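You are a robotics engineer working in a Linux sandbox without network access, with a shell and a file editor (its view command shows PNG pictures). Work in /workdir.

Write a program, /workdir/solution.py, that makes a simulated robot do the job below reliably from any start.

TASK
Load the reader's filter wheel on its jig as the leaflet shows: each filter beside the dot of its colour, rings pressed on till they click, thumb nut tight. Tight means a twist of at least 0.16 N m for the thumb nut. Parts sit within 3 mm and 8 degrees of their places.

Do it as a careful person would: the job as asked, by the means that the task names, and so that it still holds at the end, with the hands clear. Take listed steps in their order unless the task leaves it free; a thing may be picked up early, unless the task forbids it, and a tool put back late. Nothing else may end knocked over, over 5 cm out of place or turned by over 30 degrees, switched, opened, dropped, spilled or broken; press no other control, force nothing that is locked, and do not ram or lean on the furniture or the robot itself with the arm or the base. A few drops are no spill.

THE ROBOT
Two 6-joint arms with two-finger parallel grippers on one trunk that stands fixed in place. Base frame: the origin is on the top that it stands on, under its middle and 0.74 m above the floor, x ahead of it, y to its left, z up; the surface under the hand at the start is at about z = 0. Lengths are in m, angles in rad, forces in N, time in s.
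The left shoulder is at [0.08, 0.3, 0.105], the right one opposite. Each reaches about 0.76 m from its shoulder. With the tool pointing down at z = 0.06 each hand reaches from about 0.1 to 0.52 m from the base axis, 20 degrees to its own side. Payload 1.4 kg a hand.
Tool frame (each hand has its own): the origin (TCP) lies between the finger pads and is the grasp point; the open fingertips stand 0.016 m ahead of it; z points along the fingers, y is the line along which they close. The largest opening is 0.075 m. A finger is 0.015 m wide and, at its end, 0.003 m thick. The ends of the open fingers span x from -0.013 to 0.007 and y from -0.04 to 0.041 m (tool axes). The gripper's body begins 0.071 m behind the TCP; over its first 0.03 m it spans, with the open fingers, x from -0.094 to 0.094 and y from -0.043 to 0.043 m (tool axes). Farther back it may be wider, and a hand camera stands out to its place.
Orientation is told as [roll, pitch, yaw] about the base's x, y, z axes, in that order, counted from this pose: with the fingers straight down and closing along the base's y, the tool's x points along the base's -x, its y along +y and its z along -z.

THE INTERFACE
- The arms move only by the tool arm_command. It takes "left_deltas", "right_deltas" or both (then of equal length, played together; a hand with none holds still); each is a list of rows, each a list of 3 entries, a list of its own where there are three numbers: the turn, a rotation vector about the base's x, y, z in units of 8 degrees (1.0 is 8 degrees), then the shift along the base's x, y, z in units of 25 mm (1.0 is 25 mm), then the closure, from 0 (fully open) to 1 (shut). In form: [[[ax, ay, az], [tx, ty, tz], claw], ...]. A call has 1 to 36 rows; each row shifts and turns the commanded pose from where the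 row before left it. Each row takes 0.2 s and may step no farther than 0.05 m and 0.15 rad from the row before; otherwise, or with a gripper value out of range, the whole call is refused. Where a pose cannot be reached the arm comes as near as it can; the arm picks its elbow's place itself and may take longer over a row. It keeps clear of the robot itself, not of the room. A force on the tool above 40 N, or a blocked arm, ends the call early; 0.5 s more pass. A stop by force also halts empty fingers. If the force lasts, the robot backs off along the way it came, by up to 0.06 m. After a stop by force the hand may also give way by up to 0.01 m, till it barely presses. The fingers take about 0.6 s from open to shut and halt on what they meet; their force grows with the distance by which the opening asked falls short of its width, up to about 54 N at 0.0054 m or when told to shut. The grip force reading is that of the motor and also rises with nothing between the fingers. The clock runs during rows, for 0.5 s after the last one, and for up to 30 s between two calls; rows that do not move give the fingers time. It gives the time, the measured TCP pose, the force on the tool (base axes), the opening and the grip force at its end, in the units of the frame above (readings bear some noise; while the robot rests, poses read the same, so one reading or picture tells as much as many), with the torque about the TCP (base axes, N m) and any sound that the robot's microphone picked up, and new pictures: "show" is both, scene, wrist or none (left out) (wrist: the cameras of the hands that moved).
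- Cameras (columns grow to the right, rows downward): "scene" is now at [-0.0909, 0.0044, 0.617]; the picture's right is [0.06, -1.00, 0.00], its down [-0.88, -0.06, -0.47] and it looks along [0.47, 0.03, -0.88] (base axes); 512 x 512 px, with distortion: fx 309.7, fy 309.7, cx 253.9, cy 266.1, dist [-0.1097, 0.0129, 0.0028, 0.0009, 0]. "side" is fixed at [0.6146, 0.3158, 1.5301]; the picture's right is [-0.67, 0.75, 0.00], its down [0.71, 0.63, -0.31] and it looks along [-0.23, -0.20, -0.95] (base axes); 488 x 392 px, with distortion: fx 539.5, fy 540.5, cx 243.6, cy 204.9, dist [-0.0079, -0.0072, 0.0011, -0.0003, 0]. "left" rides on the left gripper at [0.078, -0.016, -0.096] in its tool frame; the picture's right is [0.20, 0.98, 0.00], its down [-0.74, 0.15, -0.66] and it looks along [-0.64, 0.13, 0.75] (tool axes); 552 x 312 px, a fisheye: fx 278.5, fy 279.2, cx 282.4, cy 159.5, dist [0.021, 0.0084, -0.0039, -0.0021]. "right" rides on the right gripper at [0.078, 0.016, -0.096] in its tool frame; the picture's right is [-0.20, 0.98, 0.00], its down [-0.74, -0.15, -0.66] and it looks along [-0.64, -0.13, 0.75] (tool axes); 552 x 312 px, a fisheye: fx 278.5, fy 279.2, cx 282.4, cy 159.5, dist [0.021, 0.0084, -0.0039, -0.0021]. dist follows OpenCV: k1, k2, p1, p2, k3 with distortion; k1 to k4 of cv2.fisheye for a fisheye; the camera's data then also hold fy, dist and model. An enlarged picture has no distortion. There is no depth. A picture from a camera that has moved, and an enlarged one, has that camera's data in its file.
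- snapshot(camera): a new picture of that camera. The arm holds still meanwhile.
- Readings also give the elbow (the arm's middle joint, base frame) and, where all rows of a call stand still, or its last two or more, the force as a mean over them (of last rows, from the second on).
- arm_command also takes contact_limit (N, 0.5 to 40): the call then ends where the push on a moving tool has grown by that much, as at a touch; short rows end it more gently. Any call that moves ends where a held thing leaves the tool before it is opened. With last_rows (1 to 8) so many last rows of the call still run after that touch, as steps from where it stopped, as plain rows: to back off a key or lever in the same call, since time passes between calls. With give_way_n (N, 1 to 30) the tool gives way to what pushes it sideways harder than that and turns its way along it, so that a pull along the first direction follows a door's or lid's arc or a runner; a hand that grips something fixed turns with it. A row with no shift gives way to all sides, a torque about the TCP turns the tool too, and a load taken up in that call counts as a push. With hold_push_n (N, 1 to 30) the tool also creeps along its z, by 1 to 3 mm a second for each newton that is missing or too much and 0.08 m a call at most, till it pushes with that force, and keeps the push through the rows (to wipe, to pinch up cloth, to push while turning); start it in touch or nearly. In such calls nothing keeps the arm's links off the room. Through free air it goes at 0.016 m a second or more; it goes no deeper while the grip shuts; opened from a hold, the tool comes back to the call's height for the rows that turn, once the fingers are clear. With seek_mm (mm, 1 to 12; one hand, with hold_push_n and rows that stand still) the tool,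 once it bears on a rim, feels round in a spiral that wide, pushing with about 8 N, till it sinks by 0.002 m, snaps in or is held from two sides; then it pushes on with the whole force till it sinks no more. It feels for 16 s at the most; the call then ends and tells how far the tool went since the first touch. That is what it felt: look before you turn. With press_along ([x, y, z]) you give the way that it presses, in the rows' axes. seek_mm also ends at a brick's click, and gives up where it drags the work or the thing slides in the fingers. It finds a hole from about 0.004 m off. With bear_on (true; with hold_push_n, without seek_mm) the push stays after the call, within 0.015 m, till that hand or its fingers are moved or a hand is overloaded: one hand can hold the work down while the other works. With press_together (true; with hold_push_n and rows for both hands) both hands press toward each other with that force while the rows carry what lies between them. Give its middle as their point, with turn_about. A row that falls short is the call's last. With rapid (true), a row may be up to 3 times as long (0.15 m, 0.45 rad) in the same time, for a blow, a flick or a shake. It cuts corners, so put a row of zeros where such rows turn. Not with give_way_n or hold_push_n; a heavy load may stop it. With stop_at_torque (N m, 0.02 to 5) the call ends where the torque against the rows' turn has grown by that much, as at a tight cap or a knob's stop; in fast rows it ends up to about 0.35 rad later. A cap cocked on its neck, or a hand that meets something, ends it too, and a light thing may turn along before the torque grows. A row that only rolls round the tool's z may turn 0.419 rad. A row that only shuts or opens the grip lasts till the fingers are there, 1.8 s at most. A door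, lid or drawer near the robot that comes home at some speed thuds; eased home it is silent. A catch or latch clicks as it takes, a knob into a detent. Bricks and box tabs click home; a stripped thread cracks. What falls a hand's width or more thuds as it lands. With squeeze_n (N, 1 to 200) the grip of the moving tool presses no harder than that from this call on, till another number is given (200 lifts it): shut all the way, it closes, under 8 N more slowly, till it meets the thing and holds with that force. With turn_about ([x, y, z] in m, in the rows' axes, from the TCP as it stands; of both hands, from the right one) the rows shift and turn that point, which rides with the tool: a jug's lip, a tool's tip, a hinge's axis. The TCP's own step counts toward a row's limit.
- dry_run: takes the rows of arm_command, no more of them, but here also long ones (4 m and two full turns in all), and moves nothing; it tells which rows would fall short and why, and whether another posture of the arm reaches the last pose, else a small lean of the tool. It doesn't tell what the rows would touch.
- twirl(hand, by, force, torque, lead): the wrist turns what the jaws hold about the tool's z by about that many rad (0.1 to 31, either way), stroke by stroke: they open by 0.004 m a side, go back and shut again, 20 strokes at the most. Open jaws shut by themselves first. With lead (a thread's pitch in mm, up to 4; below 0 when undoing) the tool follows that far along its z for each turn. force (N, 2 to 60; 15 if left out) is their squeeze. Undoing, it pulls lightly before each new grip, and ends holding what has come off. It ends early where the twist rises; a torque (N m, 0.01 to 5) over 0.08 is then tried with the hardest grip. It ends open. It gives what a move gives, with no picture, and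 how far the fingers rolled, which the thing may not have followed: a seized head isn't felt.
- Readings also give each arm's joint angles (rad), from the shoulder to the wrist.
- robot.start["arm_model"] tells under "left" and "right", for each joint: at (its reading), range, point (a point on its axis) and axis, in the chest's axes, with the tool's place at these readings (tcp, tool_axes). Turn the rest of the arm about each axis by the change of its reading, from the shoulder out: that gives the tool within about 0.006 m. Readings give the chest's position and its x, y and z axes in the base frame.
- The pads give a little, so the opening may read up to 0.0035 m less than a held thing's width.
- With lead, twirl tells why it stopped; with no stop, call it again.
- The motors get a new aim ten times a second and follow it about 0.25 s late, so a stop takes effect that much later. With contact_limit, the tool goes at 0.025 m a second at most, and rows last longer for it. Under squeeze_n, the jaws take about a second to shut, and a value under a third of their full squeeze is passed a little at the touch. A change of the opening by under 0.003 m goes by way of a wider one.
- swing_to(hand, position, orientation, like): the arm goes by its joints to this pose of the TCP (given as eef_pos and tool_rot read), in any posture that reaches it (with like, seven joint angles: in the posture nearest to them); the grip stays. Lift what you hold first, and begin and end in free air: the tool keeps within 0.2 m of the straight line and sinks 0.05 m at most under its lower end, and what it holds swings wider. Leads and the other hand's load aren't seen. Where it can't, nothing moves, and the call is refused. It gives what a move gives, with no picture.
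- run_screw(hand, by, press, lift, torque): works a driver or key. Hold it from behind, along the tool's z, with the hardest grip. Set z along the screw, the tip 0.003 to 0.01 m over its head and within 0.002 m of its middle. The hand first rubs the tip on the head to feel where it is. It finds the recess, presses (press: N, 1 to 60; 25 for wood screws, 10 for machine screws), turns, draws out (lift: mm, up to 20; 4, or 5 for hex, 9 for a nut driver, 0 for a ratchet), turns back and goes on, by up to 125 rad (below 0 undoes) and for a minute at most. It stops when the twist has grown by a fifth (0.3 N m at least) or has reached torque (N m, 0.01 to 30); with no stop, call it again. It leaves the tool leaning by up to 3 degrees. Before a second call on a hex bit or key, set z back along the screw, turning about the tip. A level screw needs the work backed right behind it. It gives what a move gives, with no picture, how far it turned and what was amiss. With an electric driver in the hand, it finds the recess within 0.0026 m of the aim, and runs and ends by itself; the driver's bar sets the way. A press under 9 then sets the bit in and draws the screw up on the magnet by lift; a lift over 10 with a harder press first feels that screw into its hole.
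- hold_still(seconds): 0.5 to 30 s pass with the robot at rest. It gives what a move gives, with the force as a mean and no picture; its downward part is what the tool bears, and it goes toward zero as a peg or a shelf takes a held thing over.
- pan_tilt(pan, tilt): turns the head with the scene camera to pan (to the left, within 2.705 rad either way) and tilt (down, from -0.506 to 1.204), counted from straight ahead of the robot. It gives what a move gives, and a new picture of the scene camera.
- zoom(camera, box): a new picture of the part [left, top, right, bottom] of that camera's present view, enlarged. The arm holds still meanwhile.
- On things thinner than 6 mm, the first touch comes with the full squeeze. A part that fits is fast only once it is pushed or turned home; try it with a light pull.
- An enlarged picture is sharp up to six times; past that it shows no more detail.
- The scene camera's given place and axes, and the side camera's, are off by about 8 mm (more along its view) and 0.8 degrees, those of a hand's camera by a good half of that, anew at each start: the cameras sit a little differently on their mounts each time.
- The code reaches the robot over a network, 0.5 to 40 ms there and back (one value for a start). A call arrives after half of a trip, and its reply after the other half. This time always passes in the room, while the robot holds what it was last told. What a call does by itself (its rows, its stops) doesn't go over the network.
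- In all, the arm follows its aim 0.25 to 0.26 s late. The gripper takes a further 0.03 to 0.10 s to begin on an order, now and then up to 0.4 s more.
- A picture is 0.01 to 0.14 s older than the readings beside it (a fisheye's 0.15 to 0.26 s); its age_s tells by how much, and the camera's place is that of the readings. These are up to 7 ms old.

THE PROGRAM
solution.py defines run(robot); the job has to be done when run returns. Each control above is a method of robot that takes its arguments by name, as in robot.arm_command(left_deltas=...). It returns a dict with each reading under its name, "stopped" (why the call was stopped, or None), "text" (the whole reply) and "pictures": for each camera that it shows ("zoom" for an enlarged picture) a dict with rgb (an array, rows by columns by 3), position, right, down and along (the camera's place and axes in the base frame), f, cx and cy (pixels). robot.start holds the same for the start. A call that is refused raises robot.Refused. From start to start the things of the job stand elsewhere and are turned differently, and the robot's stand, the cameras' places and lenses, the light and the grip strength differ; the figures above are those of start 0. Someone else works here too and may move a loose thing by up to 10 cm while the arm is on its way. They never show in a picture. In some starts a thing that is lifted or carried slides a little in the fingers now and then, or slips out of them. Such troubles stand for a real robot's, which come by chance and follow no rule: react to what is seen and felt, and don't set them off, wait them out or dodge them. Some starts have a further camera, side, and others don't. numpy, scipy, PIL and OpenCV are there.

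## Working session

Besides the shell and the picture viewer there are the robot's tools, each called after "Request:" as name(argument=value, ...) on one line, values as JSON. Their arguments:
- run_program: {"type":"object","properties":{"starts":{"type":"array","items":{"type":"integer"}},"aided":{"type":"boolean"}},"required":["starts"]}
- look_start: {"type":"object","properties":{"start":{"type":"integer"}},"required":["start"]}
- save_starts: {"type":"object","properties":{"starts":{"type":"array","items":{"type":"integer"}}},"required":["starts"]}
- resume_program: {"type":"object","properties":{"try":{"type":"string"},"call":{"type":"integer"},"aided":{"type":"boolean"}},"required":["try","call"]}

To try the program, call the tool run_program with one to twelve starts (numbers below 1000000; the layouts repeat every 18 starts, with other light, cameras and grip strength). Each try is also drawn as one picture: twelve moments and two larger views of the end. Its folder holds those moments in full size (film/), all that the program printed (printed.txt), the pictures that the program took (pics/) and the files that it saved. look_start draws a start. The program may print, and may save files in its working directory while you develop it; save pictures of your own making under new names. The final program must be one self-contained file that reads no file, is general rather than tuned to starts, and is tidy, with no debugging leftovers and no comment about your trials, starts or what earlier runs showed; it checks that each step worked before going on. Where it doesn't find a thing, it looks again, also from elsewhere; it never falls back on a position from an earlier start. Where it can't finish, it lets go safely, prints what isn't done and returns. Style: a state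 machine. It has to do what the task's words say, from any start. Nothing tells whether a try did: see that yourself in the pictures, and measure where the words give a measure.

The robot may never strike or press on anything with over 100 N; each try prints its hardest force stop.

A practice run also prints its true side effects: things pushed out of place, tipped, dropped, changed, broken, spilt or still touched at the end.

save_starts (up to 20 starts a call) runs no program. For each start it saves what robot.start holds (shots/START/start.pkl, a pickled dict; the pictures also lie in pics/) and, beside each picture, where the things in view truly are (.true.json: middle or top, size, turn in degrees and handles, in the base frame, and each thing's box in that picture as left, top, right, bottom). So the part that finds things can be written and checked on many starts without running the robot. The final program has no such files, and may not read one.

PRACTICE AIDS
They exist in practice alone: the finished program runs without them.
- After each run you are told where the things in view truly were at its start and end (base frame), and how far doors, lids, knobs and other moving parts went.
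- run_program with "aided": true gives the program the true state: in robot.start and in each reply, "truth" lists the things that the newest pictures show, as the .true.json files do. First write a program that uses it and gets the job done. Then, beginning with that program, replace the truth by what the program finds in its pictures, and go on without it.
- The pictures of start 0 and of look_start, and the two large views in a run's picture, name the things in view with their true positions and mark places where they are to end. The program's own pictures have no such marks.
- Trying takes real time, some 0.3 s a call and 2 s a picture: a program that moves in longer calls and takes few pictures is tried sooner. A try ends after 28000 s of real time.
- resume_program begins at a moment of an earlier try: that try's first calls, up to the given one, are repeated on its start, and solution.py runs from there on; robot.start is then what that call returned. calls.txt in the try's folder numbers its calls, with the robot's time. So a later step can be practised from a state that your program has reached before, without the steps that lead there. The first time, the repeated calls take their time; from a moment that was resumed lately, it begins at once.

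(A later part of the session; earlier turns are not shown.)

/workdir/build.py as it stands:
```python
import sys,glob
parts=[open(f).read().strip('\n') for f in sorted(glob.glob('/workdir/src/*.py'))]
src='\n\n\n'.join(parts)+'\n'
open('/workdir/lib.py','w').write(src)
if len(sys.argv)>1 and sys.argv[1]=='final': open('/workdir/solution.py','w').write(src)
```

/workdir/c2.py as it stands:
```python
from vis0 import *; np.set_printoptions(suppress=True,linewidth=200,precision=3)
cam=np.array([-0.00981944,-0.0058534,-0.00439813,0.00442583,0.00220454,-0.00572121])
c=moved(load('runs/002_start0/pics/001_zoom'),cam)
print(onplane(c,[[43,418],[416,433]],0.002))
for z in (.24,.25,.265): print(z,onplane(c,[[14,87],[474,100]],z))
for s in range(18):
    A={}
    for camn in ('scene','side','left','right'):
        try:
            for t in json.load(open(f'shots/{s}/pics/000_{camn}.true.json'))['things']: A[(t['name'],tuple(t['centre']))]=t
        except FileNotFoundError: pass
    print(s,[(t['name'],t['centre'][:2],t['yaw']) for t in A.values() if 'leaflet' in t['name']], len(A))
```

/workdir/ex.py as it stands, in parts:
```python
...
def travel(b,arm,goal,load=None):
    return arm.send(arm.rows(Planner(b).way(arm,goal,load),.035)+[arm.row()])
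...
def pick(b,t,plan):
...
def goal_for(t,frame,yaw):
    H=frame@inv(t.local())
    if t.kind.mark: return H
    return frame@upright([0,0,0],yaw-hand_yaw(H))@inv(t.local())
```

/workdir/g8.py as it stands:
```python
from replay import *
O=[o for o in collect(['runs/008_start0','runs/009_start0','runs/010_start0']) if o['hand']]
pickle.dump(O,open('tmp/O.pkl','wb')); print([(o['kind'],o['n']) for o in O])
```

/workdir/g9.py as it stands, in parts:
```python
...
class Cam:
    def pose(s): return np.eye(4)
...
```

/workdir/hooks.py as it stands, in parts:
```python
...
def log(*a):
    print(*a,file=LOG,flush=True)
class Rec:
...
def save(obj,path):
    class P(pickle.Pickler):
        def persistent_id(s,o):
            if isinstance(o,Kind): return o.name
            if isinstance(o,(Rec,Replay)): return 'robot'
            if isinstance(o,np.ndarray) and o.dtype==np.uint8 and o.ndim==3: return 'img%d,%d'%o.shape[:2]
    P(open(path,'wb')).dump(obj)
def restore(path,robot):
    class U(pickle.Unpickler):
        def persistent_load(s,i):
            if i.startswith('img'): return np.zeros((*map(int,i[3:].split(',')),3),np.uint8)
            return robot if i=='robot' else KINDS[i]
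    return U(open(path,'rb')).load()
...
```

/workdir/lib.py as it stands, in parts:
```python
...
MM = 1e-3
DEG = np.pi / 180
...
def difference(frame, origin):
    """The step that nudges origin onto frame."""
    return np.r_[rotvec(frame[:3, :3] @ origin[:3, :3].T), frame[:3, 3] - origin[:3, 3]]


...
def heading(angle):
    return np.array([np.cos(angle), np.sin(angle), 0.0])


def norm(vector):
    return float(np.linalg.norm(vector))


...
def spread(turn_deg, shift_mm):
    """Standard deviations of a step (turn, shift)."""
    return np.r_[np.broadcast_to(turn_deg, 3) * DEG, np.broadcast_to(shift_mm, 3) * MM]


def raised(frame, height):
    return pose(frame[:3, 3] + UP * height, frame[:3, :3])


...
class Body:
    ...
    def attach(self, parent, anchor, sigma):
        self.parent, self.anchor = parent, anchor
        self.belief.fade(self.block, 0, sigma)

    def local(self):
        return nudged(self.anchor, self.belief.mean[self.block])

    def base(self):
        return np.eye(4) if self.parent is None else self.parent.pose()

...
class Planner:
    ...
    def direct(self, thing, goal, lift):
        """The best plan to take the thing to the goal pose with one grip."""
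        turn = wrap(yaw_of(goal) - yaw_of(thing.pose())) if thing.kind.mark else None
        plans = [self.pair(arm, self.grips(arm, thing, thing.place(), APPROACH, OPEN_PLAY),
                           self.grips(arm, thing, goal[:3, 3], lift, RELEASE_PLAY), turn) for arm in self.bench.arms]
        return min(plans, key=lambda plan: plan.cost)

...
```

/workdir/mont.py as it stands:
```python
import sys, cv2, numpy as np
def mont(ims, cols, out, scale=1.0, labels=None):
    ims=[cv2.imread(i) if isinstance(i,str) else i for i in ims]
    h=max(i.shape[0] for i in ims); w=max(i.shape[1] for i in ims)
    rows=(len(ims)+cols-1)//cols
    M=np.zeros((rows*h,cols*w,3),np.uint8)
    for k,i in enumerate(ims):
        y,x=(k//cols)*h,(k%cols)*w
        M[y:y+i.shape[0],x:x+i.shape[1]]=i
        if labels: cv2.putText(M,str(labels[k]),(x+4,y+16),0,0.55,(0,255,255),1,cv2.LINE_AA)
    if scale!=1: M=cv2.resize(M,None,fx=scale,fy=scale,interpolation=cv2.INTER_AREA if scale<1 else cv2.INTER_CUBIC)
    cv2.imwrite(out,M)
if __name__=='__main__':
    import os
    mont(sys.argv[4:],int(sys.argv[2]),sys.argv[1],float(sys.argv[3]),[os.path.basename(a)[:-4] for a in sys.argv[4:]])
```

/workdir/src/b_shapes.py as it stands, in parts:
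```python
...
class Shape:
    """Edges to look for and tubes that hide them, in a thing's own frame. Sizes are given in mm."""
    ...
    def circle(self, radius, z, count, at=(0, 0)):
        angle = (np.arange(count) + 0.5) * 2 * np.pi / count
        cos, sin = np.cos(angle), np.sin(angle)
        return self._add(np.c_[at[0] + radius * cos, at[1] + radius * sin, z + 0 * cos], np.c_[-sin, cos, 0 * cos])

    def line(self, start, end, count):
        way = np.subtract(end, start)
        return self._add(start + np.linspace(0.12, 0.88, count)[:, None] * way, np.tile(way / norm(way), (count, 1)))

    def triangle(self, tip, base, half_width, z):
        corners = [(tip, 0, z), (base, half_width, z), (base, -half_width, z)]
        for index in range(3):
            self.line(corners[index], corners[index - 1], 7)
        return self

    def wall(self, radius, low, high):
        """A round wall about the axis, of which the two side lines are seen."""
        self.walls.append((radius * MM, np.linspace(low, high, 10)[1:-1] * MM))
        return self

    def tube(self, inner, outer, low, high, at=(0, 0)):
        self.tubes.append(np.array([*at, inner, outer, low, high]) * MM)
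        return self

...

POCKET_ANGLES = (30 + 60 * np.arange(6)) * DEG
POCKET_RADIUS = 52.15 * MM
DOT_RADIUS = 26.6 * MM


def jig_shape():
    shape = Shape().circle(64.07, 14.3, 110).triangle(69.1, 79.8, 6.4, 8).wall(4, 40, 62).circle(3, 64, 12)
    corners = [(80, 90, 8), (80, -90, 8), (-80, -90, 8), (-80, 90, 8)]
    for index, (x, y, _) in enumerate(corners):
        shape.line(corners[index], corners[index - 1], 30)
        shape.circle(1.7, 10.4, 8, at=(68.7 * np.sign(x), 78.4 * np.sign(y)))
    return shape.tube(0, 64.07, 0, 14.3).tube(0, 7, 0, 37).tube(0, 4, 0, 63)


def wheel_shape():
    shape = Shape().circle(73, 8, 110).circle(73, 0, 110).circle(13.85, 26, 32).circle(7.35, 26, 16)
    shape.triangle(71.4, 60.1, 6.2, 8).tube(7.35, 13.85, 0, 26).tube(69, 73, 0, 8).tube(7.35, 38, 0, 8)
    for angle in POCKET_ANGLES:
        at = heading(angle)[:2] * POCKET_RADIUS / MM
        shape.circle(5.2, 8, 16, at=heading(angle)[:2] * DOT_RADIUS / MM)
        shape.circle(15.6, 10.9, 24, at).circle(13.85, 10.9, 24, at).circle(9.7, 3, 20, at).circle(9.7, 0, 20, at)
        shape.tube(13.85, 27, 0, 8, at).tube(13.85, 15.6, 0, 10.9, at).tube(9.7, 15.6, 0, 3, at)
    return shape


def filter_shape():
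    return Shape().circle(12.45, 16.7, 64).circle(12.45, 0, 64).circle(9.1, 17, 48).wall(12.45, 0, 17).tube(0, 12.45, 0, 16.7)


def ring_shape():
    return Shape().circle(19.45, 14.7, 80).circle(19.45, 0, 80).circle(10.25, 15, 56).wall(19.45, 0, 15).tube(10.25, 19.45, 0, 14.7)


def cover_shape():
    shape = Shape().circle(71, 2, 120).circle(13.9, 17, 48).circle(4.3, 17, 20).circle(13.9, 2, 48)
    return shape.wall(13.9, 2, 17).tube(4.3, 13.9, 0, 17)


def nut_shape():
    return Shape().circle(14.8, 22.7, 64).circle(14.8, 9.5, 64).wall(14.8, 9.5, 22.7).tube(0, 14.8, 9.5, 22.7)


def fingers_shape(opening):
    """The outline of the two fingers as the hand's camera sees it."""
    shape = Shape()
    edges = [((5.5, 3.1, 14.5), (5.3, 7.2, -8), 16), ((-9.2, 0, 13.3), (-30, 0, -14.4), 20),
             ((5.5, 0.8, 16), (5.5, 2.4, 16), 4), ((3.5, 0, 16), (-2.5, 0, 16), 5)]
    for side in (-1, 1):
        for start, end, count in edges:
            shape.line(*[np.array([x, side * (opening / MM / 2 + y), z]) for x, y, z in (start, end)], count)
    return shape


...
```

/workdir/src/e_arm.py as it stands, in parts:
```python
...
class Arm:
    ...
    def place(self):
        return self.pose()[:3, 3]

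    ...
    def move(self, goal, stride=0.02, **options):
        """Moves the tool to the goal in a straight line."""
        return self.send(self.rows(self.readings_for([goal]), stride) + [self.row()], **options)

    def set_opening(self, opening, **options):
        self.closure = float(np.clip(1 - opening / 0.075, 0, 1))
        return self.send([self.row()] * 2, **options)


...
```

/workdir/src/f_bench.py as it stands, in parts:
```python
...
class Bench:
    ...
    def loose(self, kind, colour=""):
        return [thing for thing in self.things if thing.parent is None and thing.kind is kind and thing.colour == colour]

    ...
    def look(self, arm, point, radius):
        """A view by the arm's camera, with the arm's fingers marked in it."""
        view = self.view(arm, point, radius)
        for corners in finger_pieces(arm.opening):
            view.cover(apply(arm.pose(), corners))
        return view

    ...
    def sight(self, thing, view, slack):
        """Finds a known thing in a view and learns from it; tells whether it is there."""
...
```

```bash
cd /workdir && mkdir -p old && mv c1.py c2.py f1.py f2.py f3.py f4.py f5.py g1.py g2.py g3.py g4.py g5.py g6.py g7.py g8.py t1.py t2.py v1.py v2.py old/ && python3 - <<'E'
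import re
s=open('src/b_shapes.py').read()
a=s.index('POCKET_ANGLES ='); b=s.index('def fingers_shape')
new='''POCKET_ANGLES = (30 + 60 * np.arange(6)) * DEG
POCKET_RADIUS = 52 * MM
DOT_RADIUS = 26.5 * MM


def jig_shape():
    shape = Shape().circle(64, 14, 110).triangle(68.8, 79.6, 6.4, 8).wall(4, 40, 62).circle(2.9, 64.2, 12)
    corners = [(80, 90, 7.3), (80, -90, 7.3), (-80, -90, 7.3), (-80, 90, 7.3)]
    for index, (x, y, _) in enumerate(corners):
        shape.line(corners[index], corners[index - 1], 30)
        shape.circle(1.7, 10.4, 8, at=(68.8 * np.sign(x), 78.4 * np.sign(y)))
    return shape.tube(0, 64, 0, 14).tube(0, 7, 0, 37).tube(0, 4, 0, 63)


def wheel_shape():
    shape = Shape().circle(72.3, 8, 110).circle(72.3, 0, 110).circle(14, 25.6, 32).circle(7.35, 25.6, 16)
    shape.triangle(71.1, 60, 6.1, 8).tube(7.35, 14, 0, 25.6).tube(69, 72.3, 0, 8).tube(7.35, 38, 0, 8)
    for angle in POCKET_ANGLES:
        at = heading(angle)[:2] * POCKET_RADIUS / MM
        shape.circle(5.2, 8, 16, at=heading(angle)[:2] * DOT_RADIUS / MM)
        shape.circle(15.55, 10.85, 24, at).circle(13.8, 10.85, 24, at).circle(9.9, 0.2, 20, at)
        shape.tube(13.8, 27, 0, 8, at).tube(13.8, 15.55, 0, 10.85, at).tube(9.9, 15.55, 0.2, 3, at)
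    return shape


def filter_shape():
    shape = Shape().circle(12.4, 16.7, 64).circle(12.5, 0.8, 64).circle(9.5, 17, 48)
    return shape.wall(12.5, 1, 16.6).tube(0, 12.4, 0.8, 16.7)


def ring_shape():
    shape = Shape().circle(19.5, 15, 80).circle(19.5, 0.5, 80).circle(10.5, 15, 56)
    return shape.wall(19.5, 0.5, 15).tube(10.5, 19.5, 12.5, 15).tube(16, 19.5, 0.5, 15)


def cover_shape():
    shape = Shape().circle(71, 3.3, 120).circle(14, 16.9, 48).circle(4.25, 17, 20).circle(14, 3.3, 48)
    return shape.wall(14, 3.3, 17).tube(4.25, 14, 0, 16.9)


def nut_shape():
    shape = Shape().circle(14.8, 22.6, 64).circle(14.8, 10.8, 64).circle(10.5, 0.4, 40)
    return shape.wall(14.8, 10.8, 22.6).tube(0, 14.8, 10.8, 22.6).tube(0, 10.5, 0.4, 11)


'''
s=s[:a]+new+s[b:]
open('src/b_shapes.py','w').write(s)
E
python3 build.py; cat g9.py; cat runs/010_start0/log.txt | head -80
```

```text
import sys
from hooks import *; import hooks; from mont import mont
from scipy.optimize import least_squares
O=pickle.load(open('tmp/O.pkl','rb'))
class Cam:
    def pose(s): return np.eye(4)
def mkview(o):
    v=View.__new__(View); v.image=o['img'].astype(np.float32); v.size=np.array(v.image.shape[1::-1]); v.f=o['f']; v.centre=o['c']; v.covered=o['cov']; v.pose=np.eye(4); return v
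def allpts(sh,eye):
    t=sh.tubes; sh.tubes=[]; P,T=sh.outline(eye); sh.tubes=t; return P,T
def bundle(make,par,free,obs,reaches=(6,4,3,2,2,2)):
    V=[mkview(o) for o in obs]; F=[o['rel'].copy() for o in obs]; par=dict(par)
    for reach in reaches:
      for rep in range(2):
        sh=make(par); sp=[make({**par,k:par[k]+.01}) for k in free]; n=len(free); N=n+6*len(V); rows=[];d=[];w=[]
        for i,(v,f) in enumerate(zip(V,F)):
            eye=inv(f)[:3,3]; P,T=allpts(sh,eye); W=apply(f,P); px=v.pixels(W); k=~sh.hides(P,eye)&v.shows(px)
            mo=v.motion(W[k],f[:3,3]); al=np.einsum('nij,nj->ni',mo[:,:,3:],T[k]@f[:3,:3].T); nr=al[:,::-1]*(-1,1)/np.linalg.norm(al,axis=1,keepdims=True)
            off,c=v.edges_across(px[k],nr,reach); J=np.zeros((k.sum(),N)); E=np.einsum('ni,nij->nj',nr,mo); J[:,n+6*i:n+6*i+6]=E*1e-3
            for j,s2 in enumerate(sp): J[:,j]=(((allpts(s2,eye)[0]-P)[k]/.01@f[:3,:3].T)*E[:,3:]).sum(1)
            rows.append(J); d.append(off); w.append(np.clip((c-1)/8,0,1))
        J=np.vstack(rows); d=np.concatenate(d); w=np.concatenate(w); x=np.zeros(N)
        for s in np.array([.6,.35,.25,.25])*reach:
            ww=w/(1+((d-J@x)/s)**2)**2; A=J.T@(J*ww[:,None])+np.diag(np.r_[[3]*n,[1e-3]*(N-n)]); x=np.linalg.solve(A,J.T@(ww*d))
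        for j,k in enumerate(free): par[k]+=x[j]
        F=[nudged(f,x[n+6*i:n+6*i+6]*1e-3) for i,f in enumerate(F)]
    sd=np.sqrt(np.diag(np.linalg.inv(A))[:n])*.4
    print({k:(round(par[k],2),round(s,2)) for k,s in zip(free,sd)}.__repr__().replace('np.float64',''),'share',((abs(d-J@x)<1)&(w>.2)).mean().round(2))
    ims=[]; sh=make(par)
    for v,f in zip(V,F):
        hooks._last[0]=None; hooks.OUT='tmp/ov'; overlay(v,Matcher(v,sh,f,None),f,''); ims.append(hooks._last[1])
    return par,ims
def filt(p): return Shape().circle(12.5-p['c'],17,64).circle(12.5,17-p['c2'],64).circle(12.5,p['b'],64).circle(p['r'],17,48).wall(12.5,0,17).tube(0,12.5,0,16.6)
def ring(p): return Shape().circle(p['R'],15,80).circle(19.5,p['b'],80).circle(p['r'],15,56).circle(p['r'],p['l'],56).wall(19.5,0,12).tube(10.25,19.5,12,15).tube(16,19.5,0,12)
def cover(p): return Shape().circle(p['R'],p['z'],120).circle(14-p['c'],17,48).circle(14,17-p['c2'],48).circle(p['r'],17,24).circle(14,p['b'],48).wall(14,3,17).tube(4.3,14,3,16.6)
def nut(p): return Shape().circle(p['r'],24,64).circle(p['R'],p['e'],64).circle(p['R'],p['b'],64).wall(p['W'],10,22).circle(p['s'],p['sb'],40).tube(0,14.7,p['b'],22.5).tube(0,p['s'],0,9)
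def wheel(p):
    s=Shape().circle(p['R'],8,110).circle(p['R2'],p['z2'],110).circle(p['hR'],p['H'],32).circle(p['hb'],8,32).triangle(p['ta'],p['tb'],p['tw'],8).tube(7.35,13.85,0,25.7).tube(69,73,0,7.7).tube(7.35,38,0,8)
    for a in POCKET_ANGLES:
        at=heading(a)[:2]*52.0
        s.circle(p['dr'],8,16,at=heading(a)[:2]*p['D']).circle(p['cR'],p['ch'],24,at).circle(p['cr'],p['ch'],24,at).circle(p['br'],p['bz'],24,at).circle(p['lr'],p['lz'],20,at).circle(p['lr'],p['l0'],20,at).circle(p['cR'],8,24,at)
        s.tube(13,27,0,8,at).tube(13,15.6,0,10,at).tube(14,15.6,0,10.9,at).tube(p['lr'],15.6,p['l0'],p['lz'],at)
    return s
if __name__=='__main__':
  I=[]
  for name,mk,par,free in (('filter',filt,dict(c=.45,c2=.45,b=.4,r=9.1),None),('ring',ring,dict(R=19.4,b=.3,r=10.25,l=12),None),('cover',cover,dict(R=71,z=2,c=.4,c2=.4,r=4.3,b=3),None),
     ('nut',nut,dict(r=13.3,R=14.7,e=22.5,b=9.5,W=15,s=10.4,sb=0),['r','R','e','b','s','sb']),
     ('wheel',wheel,dict(R=73,R2=73,z2=.3,hR=13.8,H=26,hb=14,ta=71.4,tb=60,tw=6.2,dr=5.2,D=26.5,cR=15.6,cr=14,ch=11,br=13,bz=10,lr=10,lz=3,l0=0),None)):
    par,ims=bundle(mk,par,free or list(par),[o for o in O if o['kind']==name and ('010' in o['run'] or ('008' in o['run'] and o['n']<26))]); I+=ims[-1:] if name!='wheel' else [ims[3],ims[8]]
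  mont(I,3,'tmp/a.png',.9)
[44] t=67.9 left rows 2 {} at [373.13  19.06  45.91] yaw -1 lean 7.5 open 40.3 F [ 1.  -1.   0.1] M [-0.03, 0.01, -0.02]  
[45] t=69.3 left rows 4 {} at [373.42  19.23  85.06] yaw -1 lean 7.5 open 40.3 F [ 0.1 -0.3 -0.4] M [-0.05, 0.0, 0.0]  
[46] t=70.4 left rows 2 {} at [373.52  19.24  85.62] yaw -1 lean 7.7 open 75.0 F [-1.   0.4 -2.2] M [-0.01, -0.02, 0.02]  
[47] t=73.6 left rows 13 {} at [375.71  21.12  93.12] yaw -41 lean 9.7 open 75.0 F [ 3.4 -1.4  1. ] M [0.04, -0.02, -0.01]  
  [48] match wheel share 0.59 n 373 at [373.41  17.31  15.46] d [-0.12  0.44 -0.54] [-2.07 -2.24  1.43] rest [-0.03  0.01  0.05]
  [49] match jig share 0.62 n 70 at [375.87  19.44  -0.44] d [ 0.19 -0.1   0.02] [ 0.12 -0.03 -0.16] rest [ 0.02 -0.01 -0.03]
  [50] match wheel share 0.78 n 96 at [375.56  19.21  14.61] d [-0.03 -0.27 -0.04] [ 0.1  -0.06  0.44] rest [-0.01  0.02  0.07]
  [51] match jig share 0.89 n 25 at [375.65  19.27  -0.09] d [ 0.2   0.02 -0.  ] [ 0.1  -0.03  0.18] rest [-0.08  0.11  0.19]
[52] t=78.5 left rows 18 {} at [374.31  17.15  96.04] yaw 18 lean 10.1 open 75.0 F [-0.6  0.3 -0.3] M [-0.03, -0.01, -0.04]  
  [53] match wheel share 0.61 n 372 at [376.44  21.43  14.54] d [0.21 0.34 0.1 ] [1.04 2.31 0.21] rest [-0.01 -0.    0.01]
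  [54] match jig share 0.73 n 88 at [375.81  19.24  -0.24] d [-0.3   0.01  0.03] [0.06 0.14 0.03] rest [0.   0.01 0.05]
  [55] match wheel share 0.63 n 92 at [375.45  19.    14.69] d [ 0.16 -0.06  0.1 ] [-0.01  0.08  0.37] rest [ 0.02 -0.04  0.3 ]
  [56] match jig share 0.87 n 26 at [375.76  19.33  -0.04] d [-0.33  0.12 -0.  ] [0.11 0.25 0.24] rest [ 0.11  0.02 -0.15]
[57] t=86.3 left rows 33 {} at [376.12  19.99  99.04] yaw -101 lean 25.0 open 75.0 F [-1.6  0.8 -0.7] M [-0.05, 0.01, -0.01]  
  [58] match wheel share 0.54 n 308 at [374.15  17.1   15.1 ] d [-0.04  0.07 -0.06] [-1.34 -1.79  0.69] rest [-0.   -0.01  0.  ]
  [59] match jig share 0.54 n 43 at [375.76  18.83  -0.22] d [-0.07 -0.15 -0.13] [ 0.05 -0.15  0.05] rest [ 0.04 -0.56 -0.21]
  [60] match wheel share 0.59 n 110 at [375.41  18.65  14.48] d [ 0.02 -0.14  0.07] [-0.04 -0.12  0.08] rest [0.03 0.02 0.1 ]
  [61] match jig share 0.20 n 7 at [375.54  19.02  -0.37] d [ 0.19 -0.17 -0.11] [-0.03  0.09 -0.1 ] rest [-1.21 -5.55 -4.05]
[62] t=91.3 left rows 19 {} at [374.68  19.66 123.3 ] yaw -42 lean 25.0 open 75.0 F [-2.3  1.9 -1.8] M [-0.02, -0.01, 0.01]  
  [63] match wheel share 0.63 n 272 at [375.97  18.5   14.52] d [0.1  0.15 0.  ] [ 0.57 -0.24  0.11] rest [-0.01  0.01  0.01]
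  [64] match jig share 0.83 n 75 at [375.11  19.15  -0.25] d [0.11 0.08 0.1 ] [-0.43  0.33  0.01] rest [-0.09  0.04  0.05]
  [65] match wheel share 0.54 n 119 at [375.19  18.7   14.33] d [-0.02  0.14 -0.1 ] [-0.18  0.17 -0.1 ] rest [-0.04  0.02  0.04]
  [66] match jig share 0.98 n 40 at [375.52  18.75  -0.13] d [ 0.   -0.14 -0.08] [ 0.04 -0.03  0.14] rest [-0.13  0.14  0.18]
[67] t=94.8 left rows 11 {} at [469.52 152.76  71.38] yaw -20 lean 9.6 open 75.0 F [ 2.3 -0.6  0.5] M [-0.01, 0.04, -0.03]  
  [68] match nut share 0.43 n 48 at [468.9  152.19   0.85] d [ 0.24 -0.75  1.23] [-1.01 -1.22  0.87] rest [ 0.06  0.01 -0.01]
[69] t=96.6 left rows 5 {} at [470.29 153.67  42.19] yaw -19 lean 5.7 open 75.0 F [-1.9  1.   1.7] M [0.03, -0.23, 0.02]  
  [70] match nut share 0.53 n 59 at [467.65 152.66   1.52] d [ 0.3  -0.28  0.26] [-2.25 -0.75  1.53] rest [0.01 0.01 0.  ]
[71] t=101.4 left rows 19 {} at [468.25 152.76  47.65] yaw -80 lean 5.6 open 75.0 F [ 2.8 -0.8  1.4] M [-0.01, 0.04, 0.01]  
  [72] match nut share 0.41 n 46 at [469.54 150.54  -1.27] d [ 0.24  0.02 -1.37] [ 0.2  -2.09 -1.41] rest [-0.    0.01 -0.02]
[73] t=106.1 left rows 19 {} at [470.31 153.43  41.43] yaw -20 lean 25.0 open 75.0 F [1.3 0.6 1.8] M [0.02, 0.06, -0.02]  
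  [74] match nut share 0.41 n 46 at [467.5  152.67   1.04] d [ 0.03 -0.25  0.52] [-1.83  0.04  0.9 ] rest [ 0.01  0.   -0.  ]
[75] t=109.6 left rows 13 {} at [466.41 350.68  69.73] yaw 7 lean 10.1 open 75.0 F [ 1.  -0.3  0.6] M [0.01, 0.0, 0.0]  
  [76] match cover share 0.86 n 174 at [467.31 349.15   0.74] d [ 0.3  -0.48  0.27] [ 1.21 -1.61  0.59] rest [ 0.    0.   -0.01]
  [77] match cover share 0.72 n 79 at [466.61 350.61  -0.  ] d [ 0.02  0.44 -4.14] [-0.15 -0.02 -0.16] rest [-0.08 -0.02  0.05]
[78] t=113.9 left rows 17 {} at [466.   350.21  40.18] yaw 67 lean 4.8 open 75.0 F [-2.6 -1.7 -0.1] M [-0.01, -0.02, -0.01]  
  [79] match cover share 0.86 n 180 at [466.29 351.93   0.56] d [-0.05  0.09 -0.03] [-0.49  1.1   0.41] rest [ 0.   -0.    0.01]
  [80] match cover share 0.75 n 81 at [466.37 350.66   0.02] d [-0.28  0.28 -0.38] [-0.13 -0.28 -0.14] rest [-0.02 -0.03 -0.01]
[81] t=118.7 left rows 19 {} at [465.77 350.5   41.02] yaw 7 lean 25.0 open 75.0 F [-0.4  0.   0.8] M [0.0, 0.02, 0.03]  
  [82] match cover share 0.80 n 162 at [465.89 349.11   0.59] d [ 0.23 -0.55 -0.06] [-0.76 -1.63  0.42] rest [ 0.01  0.   -0.01]
  [83] match cover share 0.51 n 59 at [466.79 350.52   0.2 ] d [ 0.18 -0.11 -1.05] [0.04 0.02 0.02] rest [ 0.01  0.01 -0.  ]
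[84] t=125.3 left rows 28 {} at [ 99.74 530.09 198.7 ] yaw 77 lean 6.1 open 75.0 F [-0.3 -2.  -2.3] M [-0.02, 0.0, 0.03]  
[85] t=130.5 right rows 23 {} at [ 359.7 -300.2  200. ] yaw -0 lean 9.9 open 75.1 F [-1.8  0.4 -0.7] M [0.01, -0.02, -0.02]  
[86] t=133.8 right rows 14 {} at [ 282.7 -221.1   80. ] yaw 19 lean 10.1 open 75.1 F [3.3 0.3 1. ] M [0.02, 0.03, 0.02]  
  [87] match filter share 0.77 n 124 at [ 294.96 -220.02   -2.89] d [-0.38  1.16 -0.91] [12.13  1.73 -2.87] rest [-0. -0.  0.]
[88] t=136.1 right rows 7 {} at [ 281.29 -221.63   39.8 ] yaw 20 lean 0.2 open 75.1 F [-3.  -0.6 -0.5] M [-0.02, 0.02, 0.0]  
  [89] match filter share 0.70 n 112 at [ 287.97 -220.81    4.19] d [-0.06 -0.05 -1.7 ] [ 1.72 -0.39  4.21] rest [-0.01 -0.    0.01]
[90] t=140.0 right rows 16 {} at [ 284.88 -221.64   40.24] yaw 79 lean 15.0 open 75.1 F [-0.6  0.7  1.5] M [0.03, 0.04, 0.0]  
  [91] match filter share 0.79 n 126 at [ 289.89 -218.09    1.46] d [ 0.14  0.71 -2.13] [-1.21 -0.2   1.48] rest [-0.01 -0.    0.01]
[92] t=144.2 right rows 17 {} at [ 281.92 -223.12   45.8 ] yaw 20 lean 24.8 open 75.1 F [0.5 1.2 0.2] M [0.0, 0.02, -0.01]  
  [93] match filter share 0.64 n 103 at [ 293.01 -217.43   -0.24] d [-0.3  -0.21 -2.12] [ 1.49  0.13 -0.22] rest [ 0. -0. -0.]
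[94] t=147.2 right rows 11 {} at [ 320.05 -168.25   79.47] yaw 26 lean 10.0 open 75.1 F [-1.5 -0.9 -0.6] M [0.0, 0.01, -0.03]  
  [95] match filter share 0.79 n 127 at [ 317.95 -168.72   -0.54] d [-0.19  0.15  0.16] [-1.42  0.03 -0.53] rest [-0. -0.  0.]
[96] t=149.2 right rows 6 {} at [ 319.46 -168.72   40.57] yaw 27 lean 0.2 open 75.1 F [-2.2 -1.4  0.2] M [0.01, -0.01, -0.03]  
  [97] match filter share 0.78 n 125 at [ 319.74 -169.19    0.03] d [0.04 0.23 1.25] [-0.1   0.12  0.03] rest [-0.01  0.    0.  ]
[98] t=153.5 right rows 17 {} at [ 319.18 -168.28   40.37] yaw 87 lean 15.1 open 75.1 F [0.  0.1 0.6] M [0.02, 0.01, -0.03]  
  [99] match filter share 0.82 n 131 at [ 319.14 -170.01    1.13] d [ 0.14 -0.02  0.53] [-0.78 -0.78  1.12] rest [-0.   -0.    0.01]
[100] t=157.8 right rows 17 {} at [ 319.47 -169.37   45.52] yaw 27 lean 25.1 open 75.1 F [-0.7  0.7  1. ] M [-0.05, 0.02, -0.02]  
  [101] match filter share 0.63 n 102 at [ 320.63 -169.71   -0.44] d [-0.01  0.03 -0.09] [ 0.74 -0.44 -0.46] rest [ 0.  0. -0.]
[102] t=161.3 right rows 13 {} at [ 413.56 -307.49   79.54] yaw -1 lean 9.7 open 75.1 F [-0.2 -0.6  0.2] M [-0.02, -0.03, -0.01]  
  [103] match ring share 0.71 n 134 at [ 413.33 -305.93   -0.76] d [-0.36  0.47  0.67] [-0.44  1.74 -0.79] rest [-0.01 -0.    0.  ]
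[104] t=163.4 right rows 6 {} at [ 413.74 -307.59   39.92] yaw -1 lean 0.2 open 75.1 F [-2.3 -0.2 -0.2] M [0.01, 0.05, -0.01]  
  [105] match ring share 0.75 n 142 at [ 414.08 -306.34   -0.05] d [-0.05  0.07 -0.04] [-0.49  1.07 -0.11] rest [-0. -0.  0.]
[106] t=167.9 right rows 18 {} at [ 413.63 -307.32   40.81] yaw 59 lean 15.3 open 75.1 F [ 0.  -1.3  1.5] M [0.02, 0.01, -0.02]  
  [107] match ring share 0.80 n 148 at [ 413.32 -307.38    0.72] d [-0.14  0.27 -0.22] [-1.28 -0.09  0.63] rest [-0.   -0.    0.01]
[108] t=172.4 right rows 18 {} at [ 412.81 -307.42   44.94] yaw -1 lean 24.9 open 75.1 F [0.  0.5 0.6] M [-0.01, 0.02, -0.04]  
  [109] match ring share 0.75 n 143 at [ 414.38 -307.84    0.04] d [-0.07  0.08 -0.07] [-0.01 -0.61 -0.08] rest [-0. -0.  0.]
```

View /workdir/start0/pics/000_scene.png

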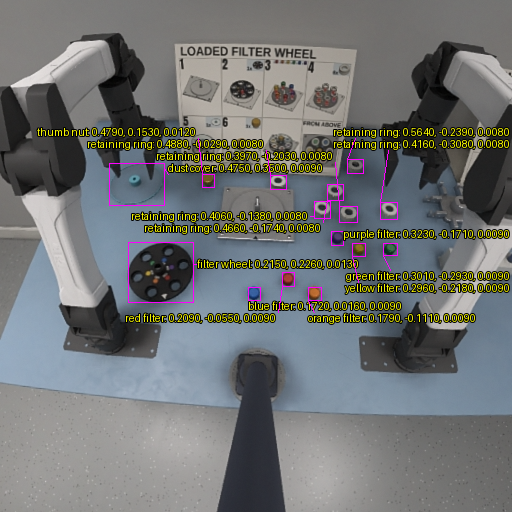

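```bash
cd /workdir && cat >> ex.py <<'E'
def seat_of(i,z): return pose(POCKET_RADIUS*heading(POCKET_ANGLES[i])+UP*z)
def offset(t,goal):
    e=difference(goal,t.pose()); return e
def put(b,t,base,seat,plan,hover,gate,r=.035,tol=.4*MM):
    a=plan.arm; S=lambda:base.pose()@seat
    G=lambda h:goal_for(t,raised(S(),h),plan.put_yaw)
    travel(b,a,G(hover),t)
    for h in (hover,gate,gate,gate,gate,gate):
        v=b.look(a,(S()[:3,3]+t.place())/2+UP*.008,r+.01*(h>gate))
        log('sight',b.sight(t,v,SLIPPED),b.sight(base,v,FIXED))
        e=difference(raised(S(),gate),t.pose()); log('  off',e[:3]/DEG,e[3:]*1e3,'held',t.local()[:3,3]*1e3)
        if h==gate and norm(e[3:5])<tol and abs(e[5])<.002: break
        a.move(G(gate),.008)
    return G
E
cat > solution.py <<'E'
import sys
sys.path.insert(0,'/workdir')
from ex import *
def run(robot):
    robot=Rec(robot); robot.n=Rec.count=109; b=restore('/workdir/runs/010_start0/ck109.pkl',robot)
    w=[t for t in b.things if t.kind is WHEEL][0]; order=['red','purple','blue','green','yellow','orange']
    for col in ('yellow','green'):
        t=b.loose(FILTER,col)[0]; seat=seat_of(order.index(col),.003)
        plan=Planner(b).direct(t,w.pose()@seat,.03); a=plan.arm
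        if a.side=='left': log('left arm wanted'); continue
        pick(b,t,plan)
        G=put(b,t,w,seat,plan,.03,.0105)
        save(b,f'ck{Rec.count}.pkl')
        a.move(G(-.001),.003,contact_limit=8)
        v=b.look(a,t.place()+UP*.01,.035); log('sight',b.sight(t,v,SLIPPED),b.sight(w,v,FIXED))
        e=difference(w.pose()@seat,t.pose()); log('  seated?',e[:3]/DEG,e[3:]*1e3)
        a.set_opening(.025+RELEASE_PLAY); t.attach(w,seat,spread((.5,.5,1),(.3,.3,.5)))
        a.move(raised(a.pose(),.03),.008)
        v=b.look(a,t.place()+UP*.01,.035); log('sight',b.sight(w,v,FIXED),b.sight(t,v,SLIPPED)); log('local',t.local()[:3,3]*1e3,seat[:3,3]*1e3)
        save(b,f'ck{Rec.count}.pkl')
E
```

```text
(no output)
```

Request:
resume_program(try="runs/010_start0", call=109)

```text
start 0: the program ran to its end; ended at 231 s after 46 calls; force stops 0; side effects: none; picture: runs/011_start0/film.png
truly, at the start (base frame, m): filter wheel middle [0.215, 0.226, 0.013], turned -70.0 degrees; purple filter middle [0.323, -0.171, 0.009], turned -94.0 degrees; blue filter middle [0.172, 0.016, 0.009], turned -176.0 degrees; green filter middle [0.301, -0.293, 0.009], turned -134.0 degrees; yellow filter middle [0.296, -0.218, 0.009], turned -156.0 degrees; orange filter middle [0.179, -0.111, 0.009], turned -31.0 degrees; red filter middle [0.209, -0.055, 0.009], turned -135.0 degrees; dust cover middle [0.475, 0.35, 0.009], turned 66.0 degrees; retaining ring middle [0.406, -0.138, 0.008], turned -6.0 degrees; retaining ring middle [0.397, -0.203, 0.008], turned -101.0 degrees; retaining ring middle [0.416, -0.308, 0.008], turned -70.0 degrees; retaining ring middle [0.488, -0.029, 0.008], turned 19.0 degrees; retaining ring middle [0.466, -0.174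, 0.008], turned -5.0 degrees; retaining ring middle [0.564, -0.239, 0.008], turned -28.0 degrees; thumb nut middle [0.479, 0.153, 0.012], turned -127.0 degrees; red sample tube middle [0.268, -0.431, 0.065], turned -90.0 degrees
truly, at the end (base frame, m): filter wheel middle [0.387, 0.02, 0.027], turned -91.0 degrees; purple filter middle [0.323, -0.171, 0.009], turned -94.0 degrees; blue filter middle [0.172, 0.016, 0.009], turned -176.0 degrees; green filter middle [0.433, 0.044, 0.028], turned -96.0 degrees; yellow filter middle [0.388, 0.072, 0.026], turned -127.0 degrees; orange filter middle [0.179, -0.111, 0.009], turned -31.0 degrees; red filter middle [0.209, -0.055, 0.009], turned -135.0 degrees; dust cover middle [0.475, 0.35, 0.009], turned 66.0 degrees; retaining ring middle [0.406, -0.138, 0.008], turned -6.0 degrees; retaining ring middle [0.397, -0.203, 0.008], turned -101.0 degrees; retaining ring middle [0.416, -0.308, 0.008], turned -70.0 degrees; retaining ring middle [0.488, -0.029, 0.008], turned 19.0 degrees; retaining ring middle [0.466, -0.174, 0.008], turned -5.0 degrees; retaining ring middle [0.564, -0.239, 0.008], turned -28.0 degrees; thumb nut middle [0.479, 0.153, 0.012], turned -127.0 degrees; wheel leaflet middle [0.623, 0.02, 0.133], turned -90.0 degrees
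```

```bash
cd /workdir && cat runs/011_start0/log.txt; ls runs/011_start0/ov
```

```text
PICK yellow filter right [ 1.13 16.   20.   50.  ]
[110] t=175.9 right rows 9 {} at [ 289.76 -219.4    95.69] yaw 20 lean 15.8 open 38.2 F [1.1 0.8 0.6] M [0.0, -0.01, -0.03]  
  [111] match filter share 0.90 n 145 at [ 293.34 -218.18    0.51] d [-0.13  0.16 -0.14] [ 0.44 -0.53  0.57] rest [-0.03 -0.01  0.03]
[112] t=177.8 right rows 6 {} at [ 288.12 -219.67   55.19] yaw 20 lean 16.0 open 38.2 F [0.6 0.1 1.3] M [-0.03, 0.0, -0.01]  
  [113] match filter share 0.84 n 136 at [ 293.6  -217.22   -0.83] d [ 0.1  -0.24 -0.1 ] [ 0.65  0.42 -0.76] rest [ 0.02  0.01 -0.02]
[114] t=179.6 right rows 5 {} at [ 289.81 -218.79   25.94] yaw 20 lean 15.8 open 38.2 F [-0.4 -0.6  0.2] M [0.01, -0.01, -0.03]  
grip err [ 0.1  -0.21 -0.25] [-0.85 -0.26  0.25]
[115] t=180.8 right rows 2 {} at [ 289.73 -218.99   25.63] yaw 20 lean 15.8 open 22.9 F [-0.2  0.3  2.1] M [0.02, 0.07, 0.03]  
held [ 3.6   0.26 25.69]
[116] t=182.3 right rows 5 {} at [ 289.46 -218.92   52.24] yaw 20 lean 15.7 open 22.9 F [ 0.4 -0.7 -1.9] M [0.01, 0.01, 0.0]  
  [117] match filter share 0.85 n 96 at [ 292.64 -217.65   26.94] d [ 0.09 -0.14 -0.02] [-0.07  0.09  0.4 ] rest [-0.  0.  0.]
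held [ 3.53  0.12 25.32] lean 0.06876903330270509
[118] t=189.8 right rows 33 {} at [380.46  72.58  71.37] yaw 50 lean 15.6 open 22.9 F [-5.2 -4.8 -2.8] M [0.01, -0.06, 0.0]  
  [119] match filter share 0.99 n 109 at [382.63  75.21  46.  ] d [-0.08  0.02  0.02] [ 0.01 -0.04 -0.04] rest [ 0.  0. -0.]
  [119] match wheel share 0.79 n 133 at [382.67  22.37  16.82] d [0.17 0.13 0.31] [ 0.14 -1.02  2.6 ] rest [-0.01 -0.    0.01]
sight True True
  off [  0.25   0.55 154.68] [  0.07  -0.91 -15.78] held [ 3.53  0.1  25.34]
[120] t=191.4 right rows 3 {} at [380.92  73.21  54.06] yaw 50 lean 15.0 open 22.9 F [0.9 1.6 0.3] M [0.03, 0.04, -0.03]  
  [121] match filter share 0.92 n 104 at [382.94  75.68  28.61] d [-0.01  0.01  0.  ] [ 0.04 -0.   -0.06] rest [ 0.  0. -0.]
  [121] match wheel share 0.78 n 65 at [383.51  22.56  14.14] d [-0.2   0.08 -0.21] [ 0.98 -0.95 -0.09] rest [-0.01 -0.01  0.03]
sight True True
  off [  0.89   0.59 154.21] [ 0.83 -0.99 -1.31] held [ 3.53  0.09 25.36]
[122] t=192.6 right rows 2 {} at [380.38  72.44  52.37] yaw 50 lean 15.0 open 22.9 F [ 1.8  1.9 -0.1] M [-0.01, 0.02, -0.04]  
  [123] match filter share 0.91 n 103 at [382.38  74.93  26.94] d [-0.01 -0.04  0.02] [ 0.03  0.01 -0.02] rest [ 0.  0. -0.]
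  [123] match wheel share 0.80 n 71 at [382.84  22.87  14.29] d [ 0.    0.   -0.17] [ 0.19 -0.68  0.06] rest [-0.02 -0.01  0.02]
sight True True
  off [  1.01   0.67 154.24] [0.74 0.07 0.62] held [ 3.53  0.09 25.37]
[124] t=193.9 right rows 2 {} at [380.06  73.58  52.45] yaw 50 lean 15.2 open 22.9 F [ 0.1 -0.3  0. ] M [0.02, 0.0, 0.04]  
  [125] match filter share 0.92 n 103 at [382.18  76.02  27.03] d [-0.05 -0.06  0.05] [ 0.02 -0.01 -0.  ] rest [ 0.  0. -0.]
  [125] match wheel share 0.78 n 71 at [382.26  24.34  14.21] d [-0.02 -0.05  0.11] [-0.41  0.65 -0.02] rest [0. 0. 0.]
sight True True
  off [  0.68   0.92 154.11] [0.33 0.21 0.49] held [ 3.53  0.08 25.37]
[126] t=195.3 right rows 5 {'contact_limit': 8} at [380.73  72.96  51.28] yaw 50 lean 15.1 open 22.9 F [-1.  -1.4 -0.8] M [0.02, 0.02, 0.0] stopped in row 3 (right hand): the force on the tool changed by as much as was asked; the commanded pose now lies on the row's line, as far along as the tool got {'stopped in row 3 (right hand)': "the force on the tool changed by as much as was asked; the commanded pose now lies on the row's line, as far along as the tool got"}
  [127] match filter share 0.92 n 104 at [382.86  75.4   25.86] d [-0. -0.  0.] [ 0.02  0.01 -0.01] rest [ 0.  0. -0.]
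  [127] match wheel share 0.77 n 65 at [382.73  23.68  14.19] d [-0.11 -0.03 -0.07] [ 0.1   0.   -0.04] rest [-0.01 -0.01  0.02]
sight True True
  seated? [  0.65   0.91 154.21] [ 0.09  0.3  -8.91]
[128] t=197.1 right rows 2 {} at [381.15  73.3   52.89] yaw 50 lean 15.3 open 31.4 F [1.4 0.9 0.3] M [0.02, 0.01, -0.03]  
[129] t=198.7 right rows 5 {} at [381.79  72.79  83.17] yaw 50 lean 15.7 open 31.4 F [-2.2 -1.9 -0.6] M [0.0, -0.02, -0.02]  
  [130] match wheel share 0.75 n 70 at [383.01  22.98  14.5 ] d [-0.15  0.31 -0.08] [ 0.37 -0.7   0.27] rest [-0.01 -0.01  0.04]
  [130] match filter share 0.88 n 114 at [383.24  76.05  16.83] d [ 0.59 -0.45  0.02] [ 0.39  0.28 -0.21] rest [ 0.03  0.03 -0.03]
sight True True
local [ -0.21 -52.15   2.91] [ -0. -52.   3.]
PICK green filter right [ 1.15 16.    0.   40.  ]
[131] t=206.6 right rows 30 {} at [ 294.97 -292.69   96.07] yaw -0 lean 15.6 open 38.2 F [1.5 0.  0.7] M [0.02, -0.01, 0.0]  
  [132] match filter share 0.94 n 153 at [ 298.91 -292.36    0.6 ] d [-0.15  0.17 -0.35] [-0.1  -0.02  0.6 ] rest [-0.02 -0.    0.02]
[133] t=208.5 right rows 6 {} at [ 295.7  -292.3    54.85] yaw 0 lean 16.4 open 38.2 F [-0.4  0.1  0.5] M [0.01, 0.03, 0.0]  
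  [134] match filter share 0.75 n 122 at [ 298.75 -291.6     0.27] d [-0.09 -0.05 -0.42] [-0.21  0.73  0.24] rest [-0. -0.  0.]
[135] t=210.3 right rows 5 {} at [ 294.35 -292.42   26.2 ] yaw 0 lean 15.7 open 38.2 F [1.1 0.5 0.2] M [0.02, 0.02, 0.0]  
grip err [ 0.08 -0.27 -0.01] [0.36 0.19 0.11]
[136] t=211.4 right rows 2 {} at [ 294.35 -292.42   26.2 ] yaw 0 lean 15.7 open 23.2 F [-0.4  0.5  0.3] M [0.01, -0.02, -0.01]  
held [ 2.64  0.23 26.42]
[137] t=213.0 right rows 5 {} at [ 294.08 -291.67   53.05] yaw 0 lean 15.6 open 23.2 F [-0.6  0.5 -1.4] M [-0.01, 0.04, 0.03]  
  [138] match filter share 0.82 n 96 at [ 299.55 -291.7    26.55] d [-0.05 -0.28  0.03] [ 0.91  0.01 -0.34] rest [ 0. -0. -0.]
held [ 1.88  0.02 26.95] lean 0.17069389217749345
[139] t=220.0 right rows 31 {} at [423.95  45.07  73.73] yaw 40 lean 14.7 open 23.2 F [2.3 1.6 0.7] M [0.0, 0.02, -0.01]  
  [140] match filter share 0.97 n 109 at [427.64  48.39  47.2 ] d [-0.01  0.03 -0.  ] [-0.06 -0.04  0.01] rest [-0. -0.  0.]
  [140] match wheel share 0.78 n 116 at [383.09  23.22  14.19] d [0.03 0.09 0.22] [ 0.41 -0.57 -0.04] rest [ 0. -0.  0.]
sight True True
  off [  1.24   0.4  143.65] [  0.5    0.82 -19.86] held [ 1.91  0.02 26.94]
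[141] t=221.6 right rows 4 {} at [423.6   46.25  55.92] yaw 40 lean 15.4 open 23.2 F [-5.  -6.  -1.7] M [-0.03, 0.02, 0.0]  
  [142] match filter share 0.90 n 103 at [427.62  49.65  29.43] d [-0.07  0.    0.03] [-0.01 -0.03 -0.  ] rest [ 0. -0. -0.]
  [142] match wheel share 0.74 n 56 at [383.71  25.92  15.87] d [ 0.35 -0.19  0.03] [0.99 2.09 1.65] rest [ 0.  0. -0.]
sight True True
  off [  0.81   0.68 143.69] [ 1.14  2.02 -0.1 ] held [ 1.92  0.02 26.94]
[143] t=222.9 right rows 2 {} at [424.78  46.82  53.83] yaw 40 lean 15.2 open 23.2 F [-2.  -2.6 -1.5] M [0.0, -0.02, -0.01]  
  [144] match filter share 0.93 n 107 at [428.75  50.11  27.35] d [-0.07  0.01  0.03] [-0.04 -0.05  0.02] rest [ 0. -0. -0.]
  [144] match wheel share 0.36 n 20 at [382.16  23.15  13.3 ] d [-0.32  0.14 -0.02] [-0.54 -0.68 -0.92] rest [-0.02  0.05 -0.06]
sight True False
  off [  0.59   0.6  143.57] [-0.94 -0.46  0.07] held [ 1.93  0.01 26.93]
[145] t=224.2 right rows 2 {} at [424.03  47.06  51.8 ] yaw 40 lean 15.0 open 23.2 F [1.8 2.6 0. ] M [0.0, 0.01, 0.06]  
  [146] match filter share 0.92 n 105 at [427.88  50.3   25.35] d [-0.03  0.01  0.01] [-0.06 -0.03  0.06] rest [-0. -0.  0.]
  [146] match wheel share 0.69 n 35 at [381.01  22.87  12.72] d [-0.09  0.03  0.1 ] [-1.69 -0.96 -1.5 ] rest [ 0. -0. -0.]
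sight True True
  off [  0.8    0.6  143.65] [-1.81 -1.5   0.56] held [ 1.94  0.02 26.92]
[147] t=225.4 right rows 2 {} at [423.49  45.68  53.45] yaw 40 lean 15.1 open 23.2 F [3.8 2.9 0.1] M [-0.04, 0.03, 0.05]  
  [148] match filter share 0.90 n 104 at [427.36  48.97  27.05] d [-0.01 -0.04  0.02] [-0.04 -0.01  0.09] rest [-0. -0.  0.]
  [148] match wheel share 0.65 n 43 at [382.43  23.58  14.43] d [-0.09  0.1  -0.18] [-0.27 -0.23  0.22] rest [-0.02 -0.01  0.04]
sight True True
  off [  0.66   0.55 143.53] [0.26 0.42 0.54] held [ 1.94  0.02 26.9 ]
[149] t=226.7 right rows 2 {} at [423.79  46.21  54.26] yaw 40 lean 15.3 open 23.2 F [ 0.1 -0.8 -1.2] M [0.01, 0.01, 0.01]  
  [150] match filter share 0.91 n 106 at [427.71  49.58  27.9 ] d [-0.02 -0.04  0.03] [-0.06 -0.01  0.11] rest [-0. -0.  0.]
  [150] match wheel share 0.66 n 42 at [382.71  23.53  14.19] d [-0.11  0.08 -0.02] [ 0.   -0.25 -0.03] rest [-0.01 -0.    0.02]
sight True True
  off [  0.43   0.42 143.41] [ 0.11 -0.16 -0.49] held [ 1.94  0.02 26.89]
[151] t=228.1 right rows 5 {'contact_limit': 8} at [424.63  47.25  52.86] yaw 40 lean 15.6 open 23.2 F [-2.2 -2.2 -1.6] M [0.02, 0.0, 0.02] stopped in row 3 (right hand): the force on the tool changed by as much as was asked; the commanded pose now lies on the row's line, as far along as the tool got {'stopped in row 3 (right hand)': "the force on the tool changed by as much as was asked; the commanded pose now lies on the row's line, as far along as the tool got"}
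  [152] match filter share 0.92 n 106 at [428.73  50.71  26.43] d [ 0.    0.01 -0.01] [ 0.02 -0.   -0.01] rest [ 0.  0. -0.]
  [152] match wheel share 0.64 n 32 at [382.9   23.6   13.69] d [-0.1  -0.03 -0.15] [ 0.18 -0.17 -0.54] rest [ 0.01  0.02 -0.02]
sight True True
  seated? [  0.16   0.31 143.35] [-0.67 -1.28 -9.97]
[153] t=229.6 right rows 2 {} at [424.14  47.31  53.08] yaw 40 lean 15.6 open 31.0 F [ 1.8  1.8 -0.3] M [-0.01, 0.02, 0.0]  
[154] t=231.1 right rows 5 {} at [424.11  47.46  83.73] yaw 40 lean 15.9 open 31.0 F [-1.5 -1.5 -0.3] M [0.03, -0.03, -0.01]  
  [155] match wheel share 0.78 n 53 at [381.5   22.64  13.51] d [-0.11  0.2   0.1 ] [-1.23 -1.12 -0.71] rest [ 0.   -0.01 -0.  ]
  [155] match filter share 0.29 n 38 at [429.87  49.11  17.91] d [ 2.02 -0.16 -0.  ] [ 2.02 -0.5   1.03] rest [-0.1  -0.02  0.1 ]
sight True False
local [-45.03 -26.     3.  ] [-45.03 -26.     3.  ]
0111.jpg
0113.jpg
0117.jpg
0119.jpg
0121.jpg
0123.jpg
0125.jpg
0127.jpg
0130.jpg
0132.jpg
0134.jpg
0138.jpg
0140.jpg
0142.jpg
0144.jpg
0146.jpg
0148.jpg
0150.jpg
0152.jpg
0155.jpg
```

```bash
cd /workdir && python3 mont.py tmp/a.png 3 0.9 runs/011_start0/ov/{0119,0125,0127,0142,0152,0155}.jpg && python3 -c "
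import cv2; print(cv2.imread('/workdir/tmp/a.png').shape)"
```

```text
(994, 1490, 3)
```

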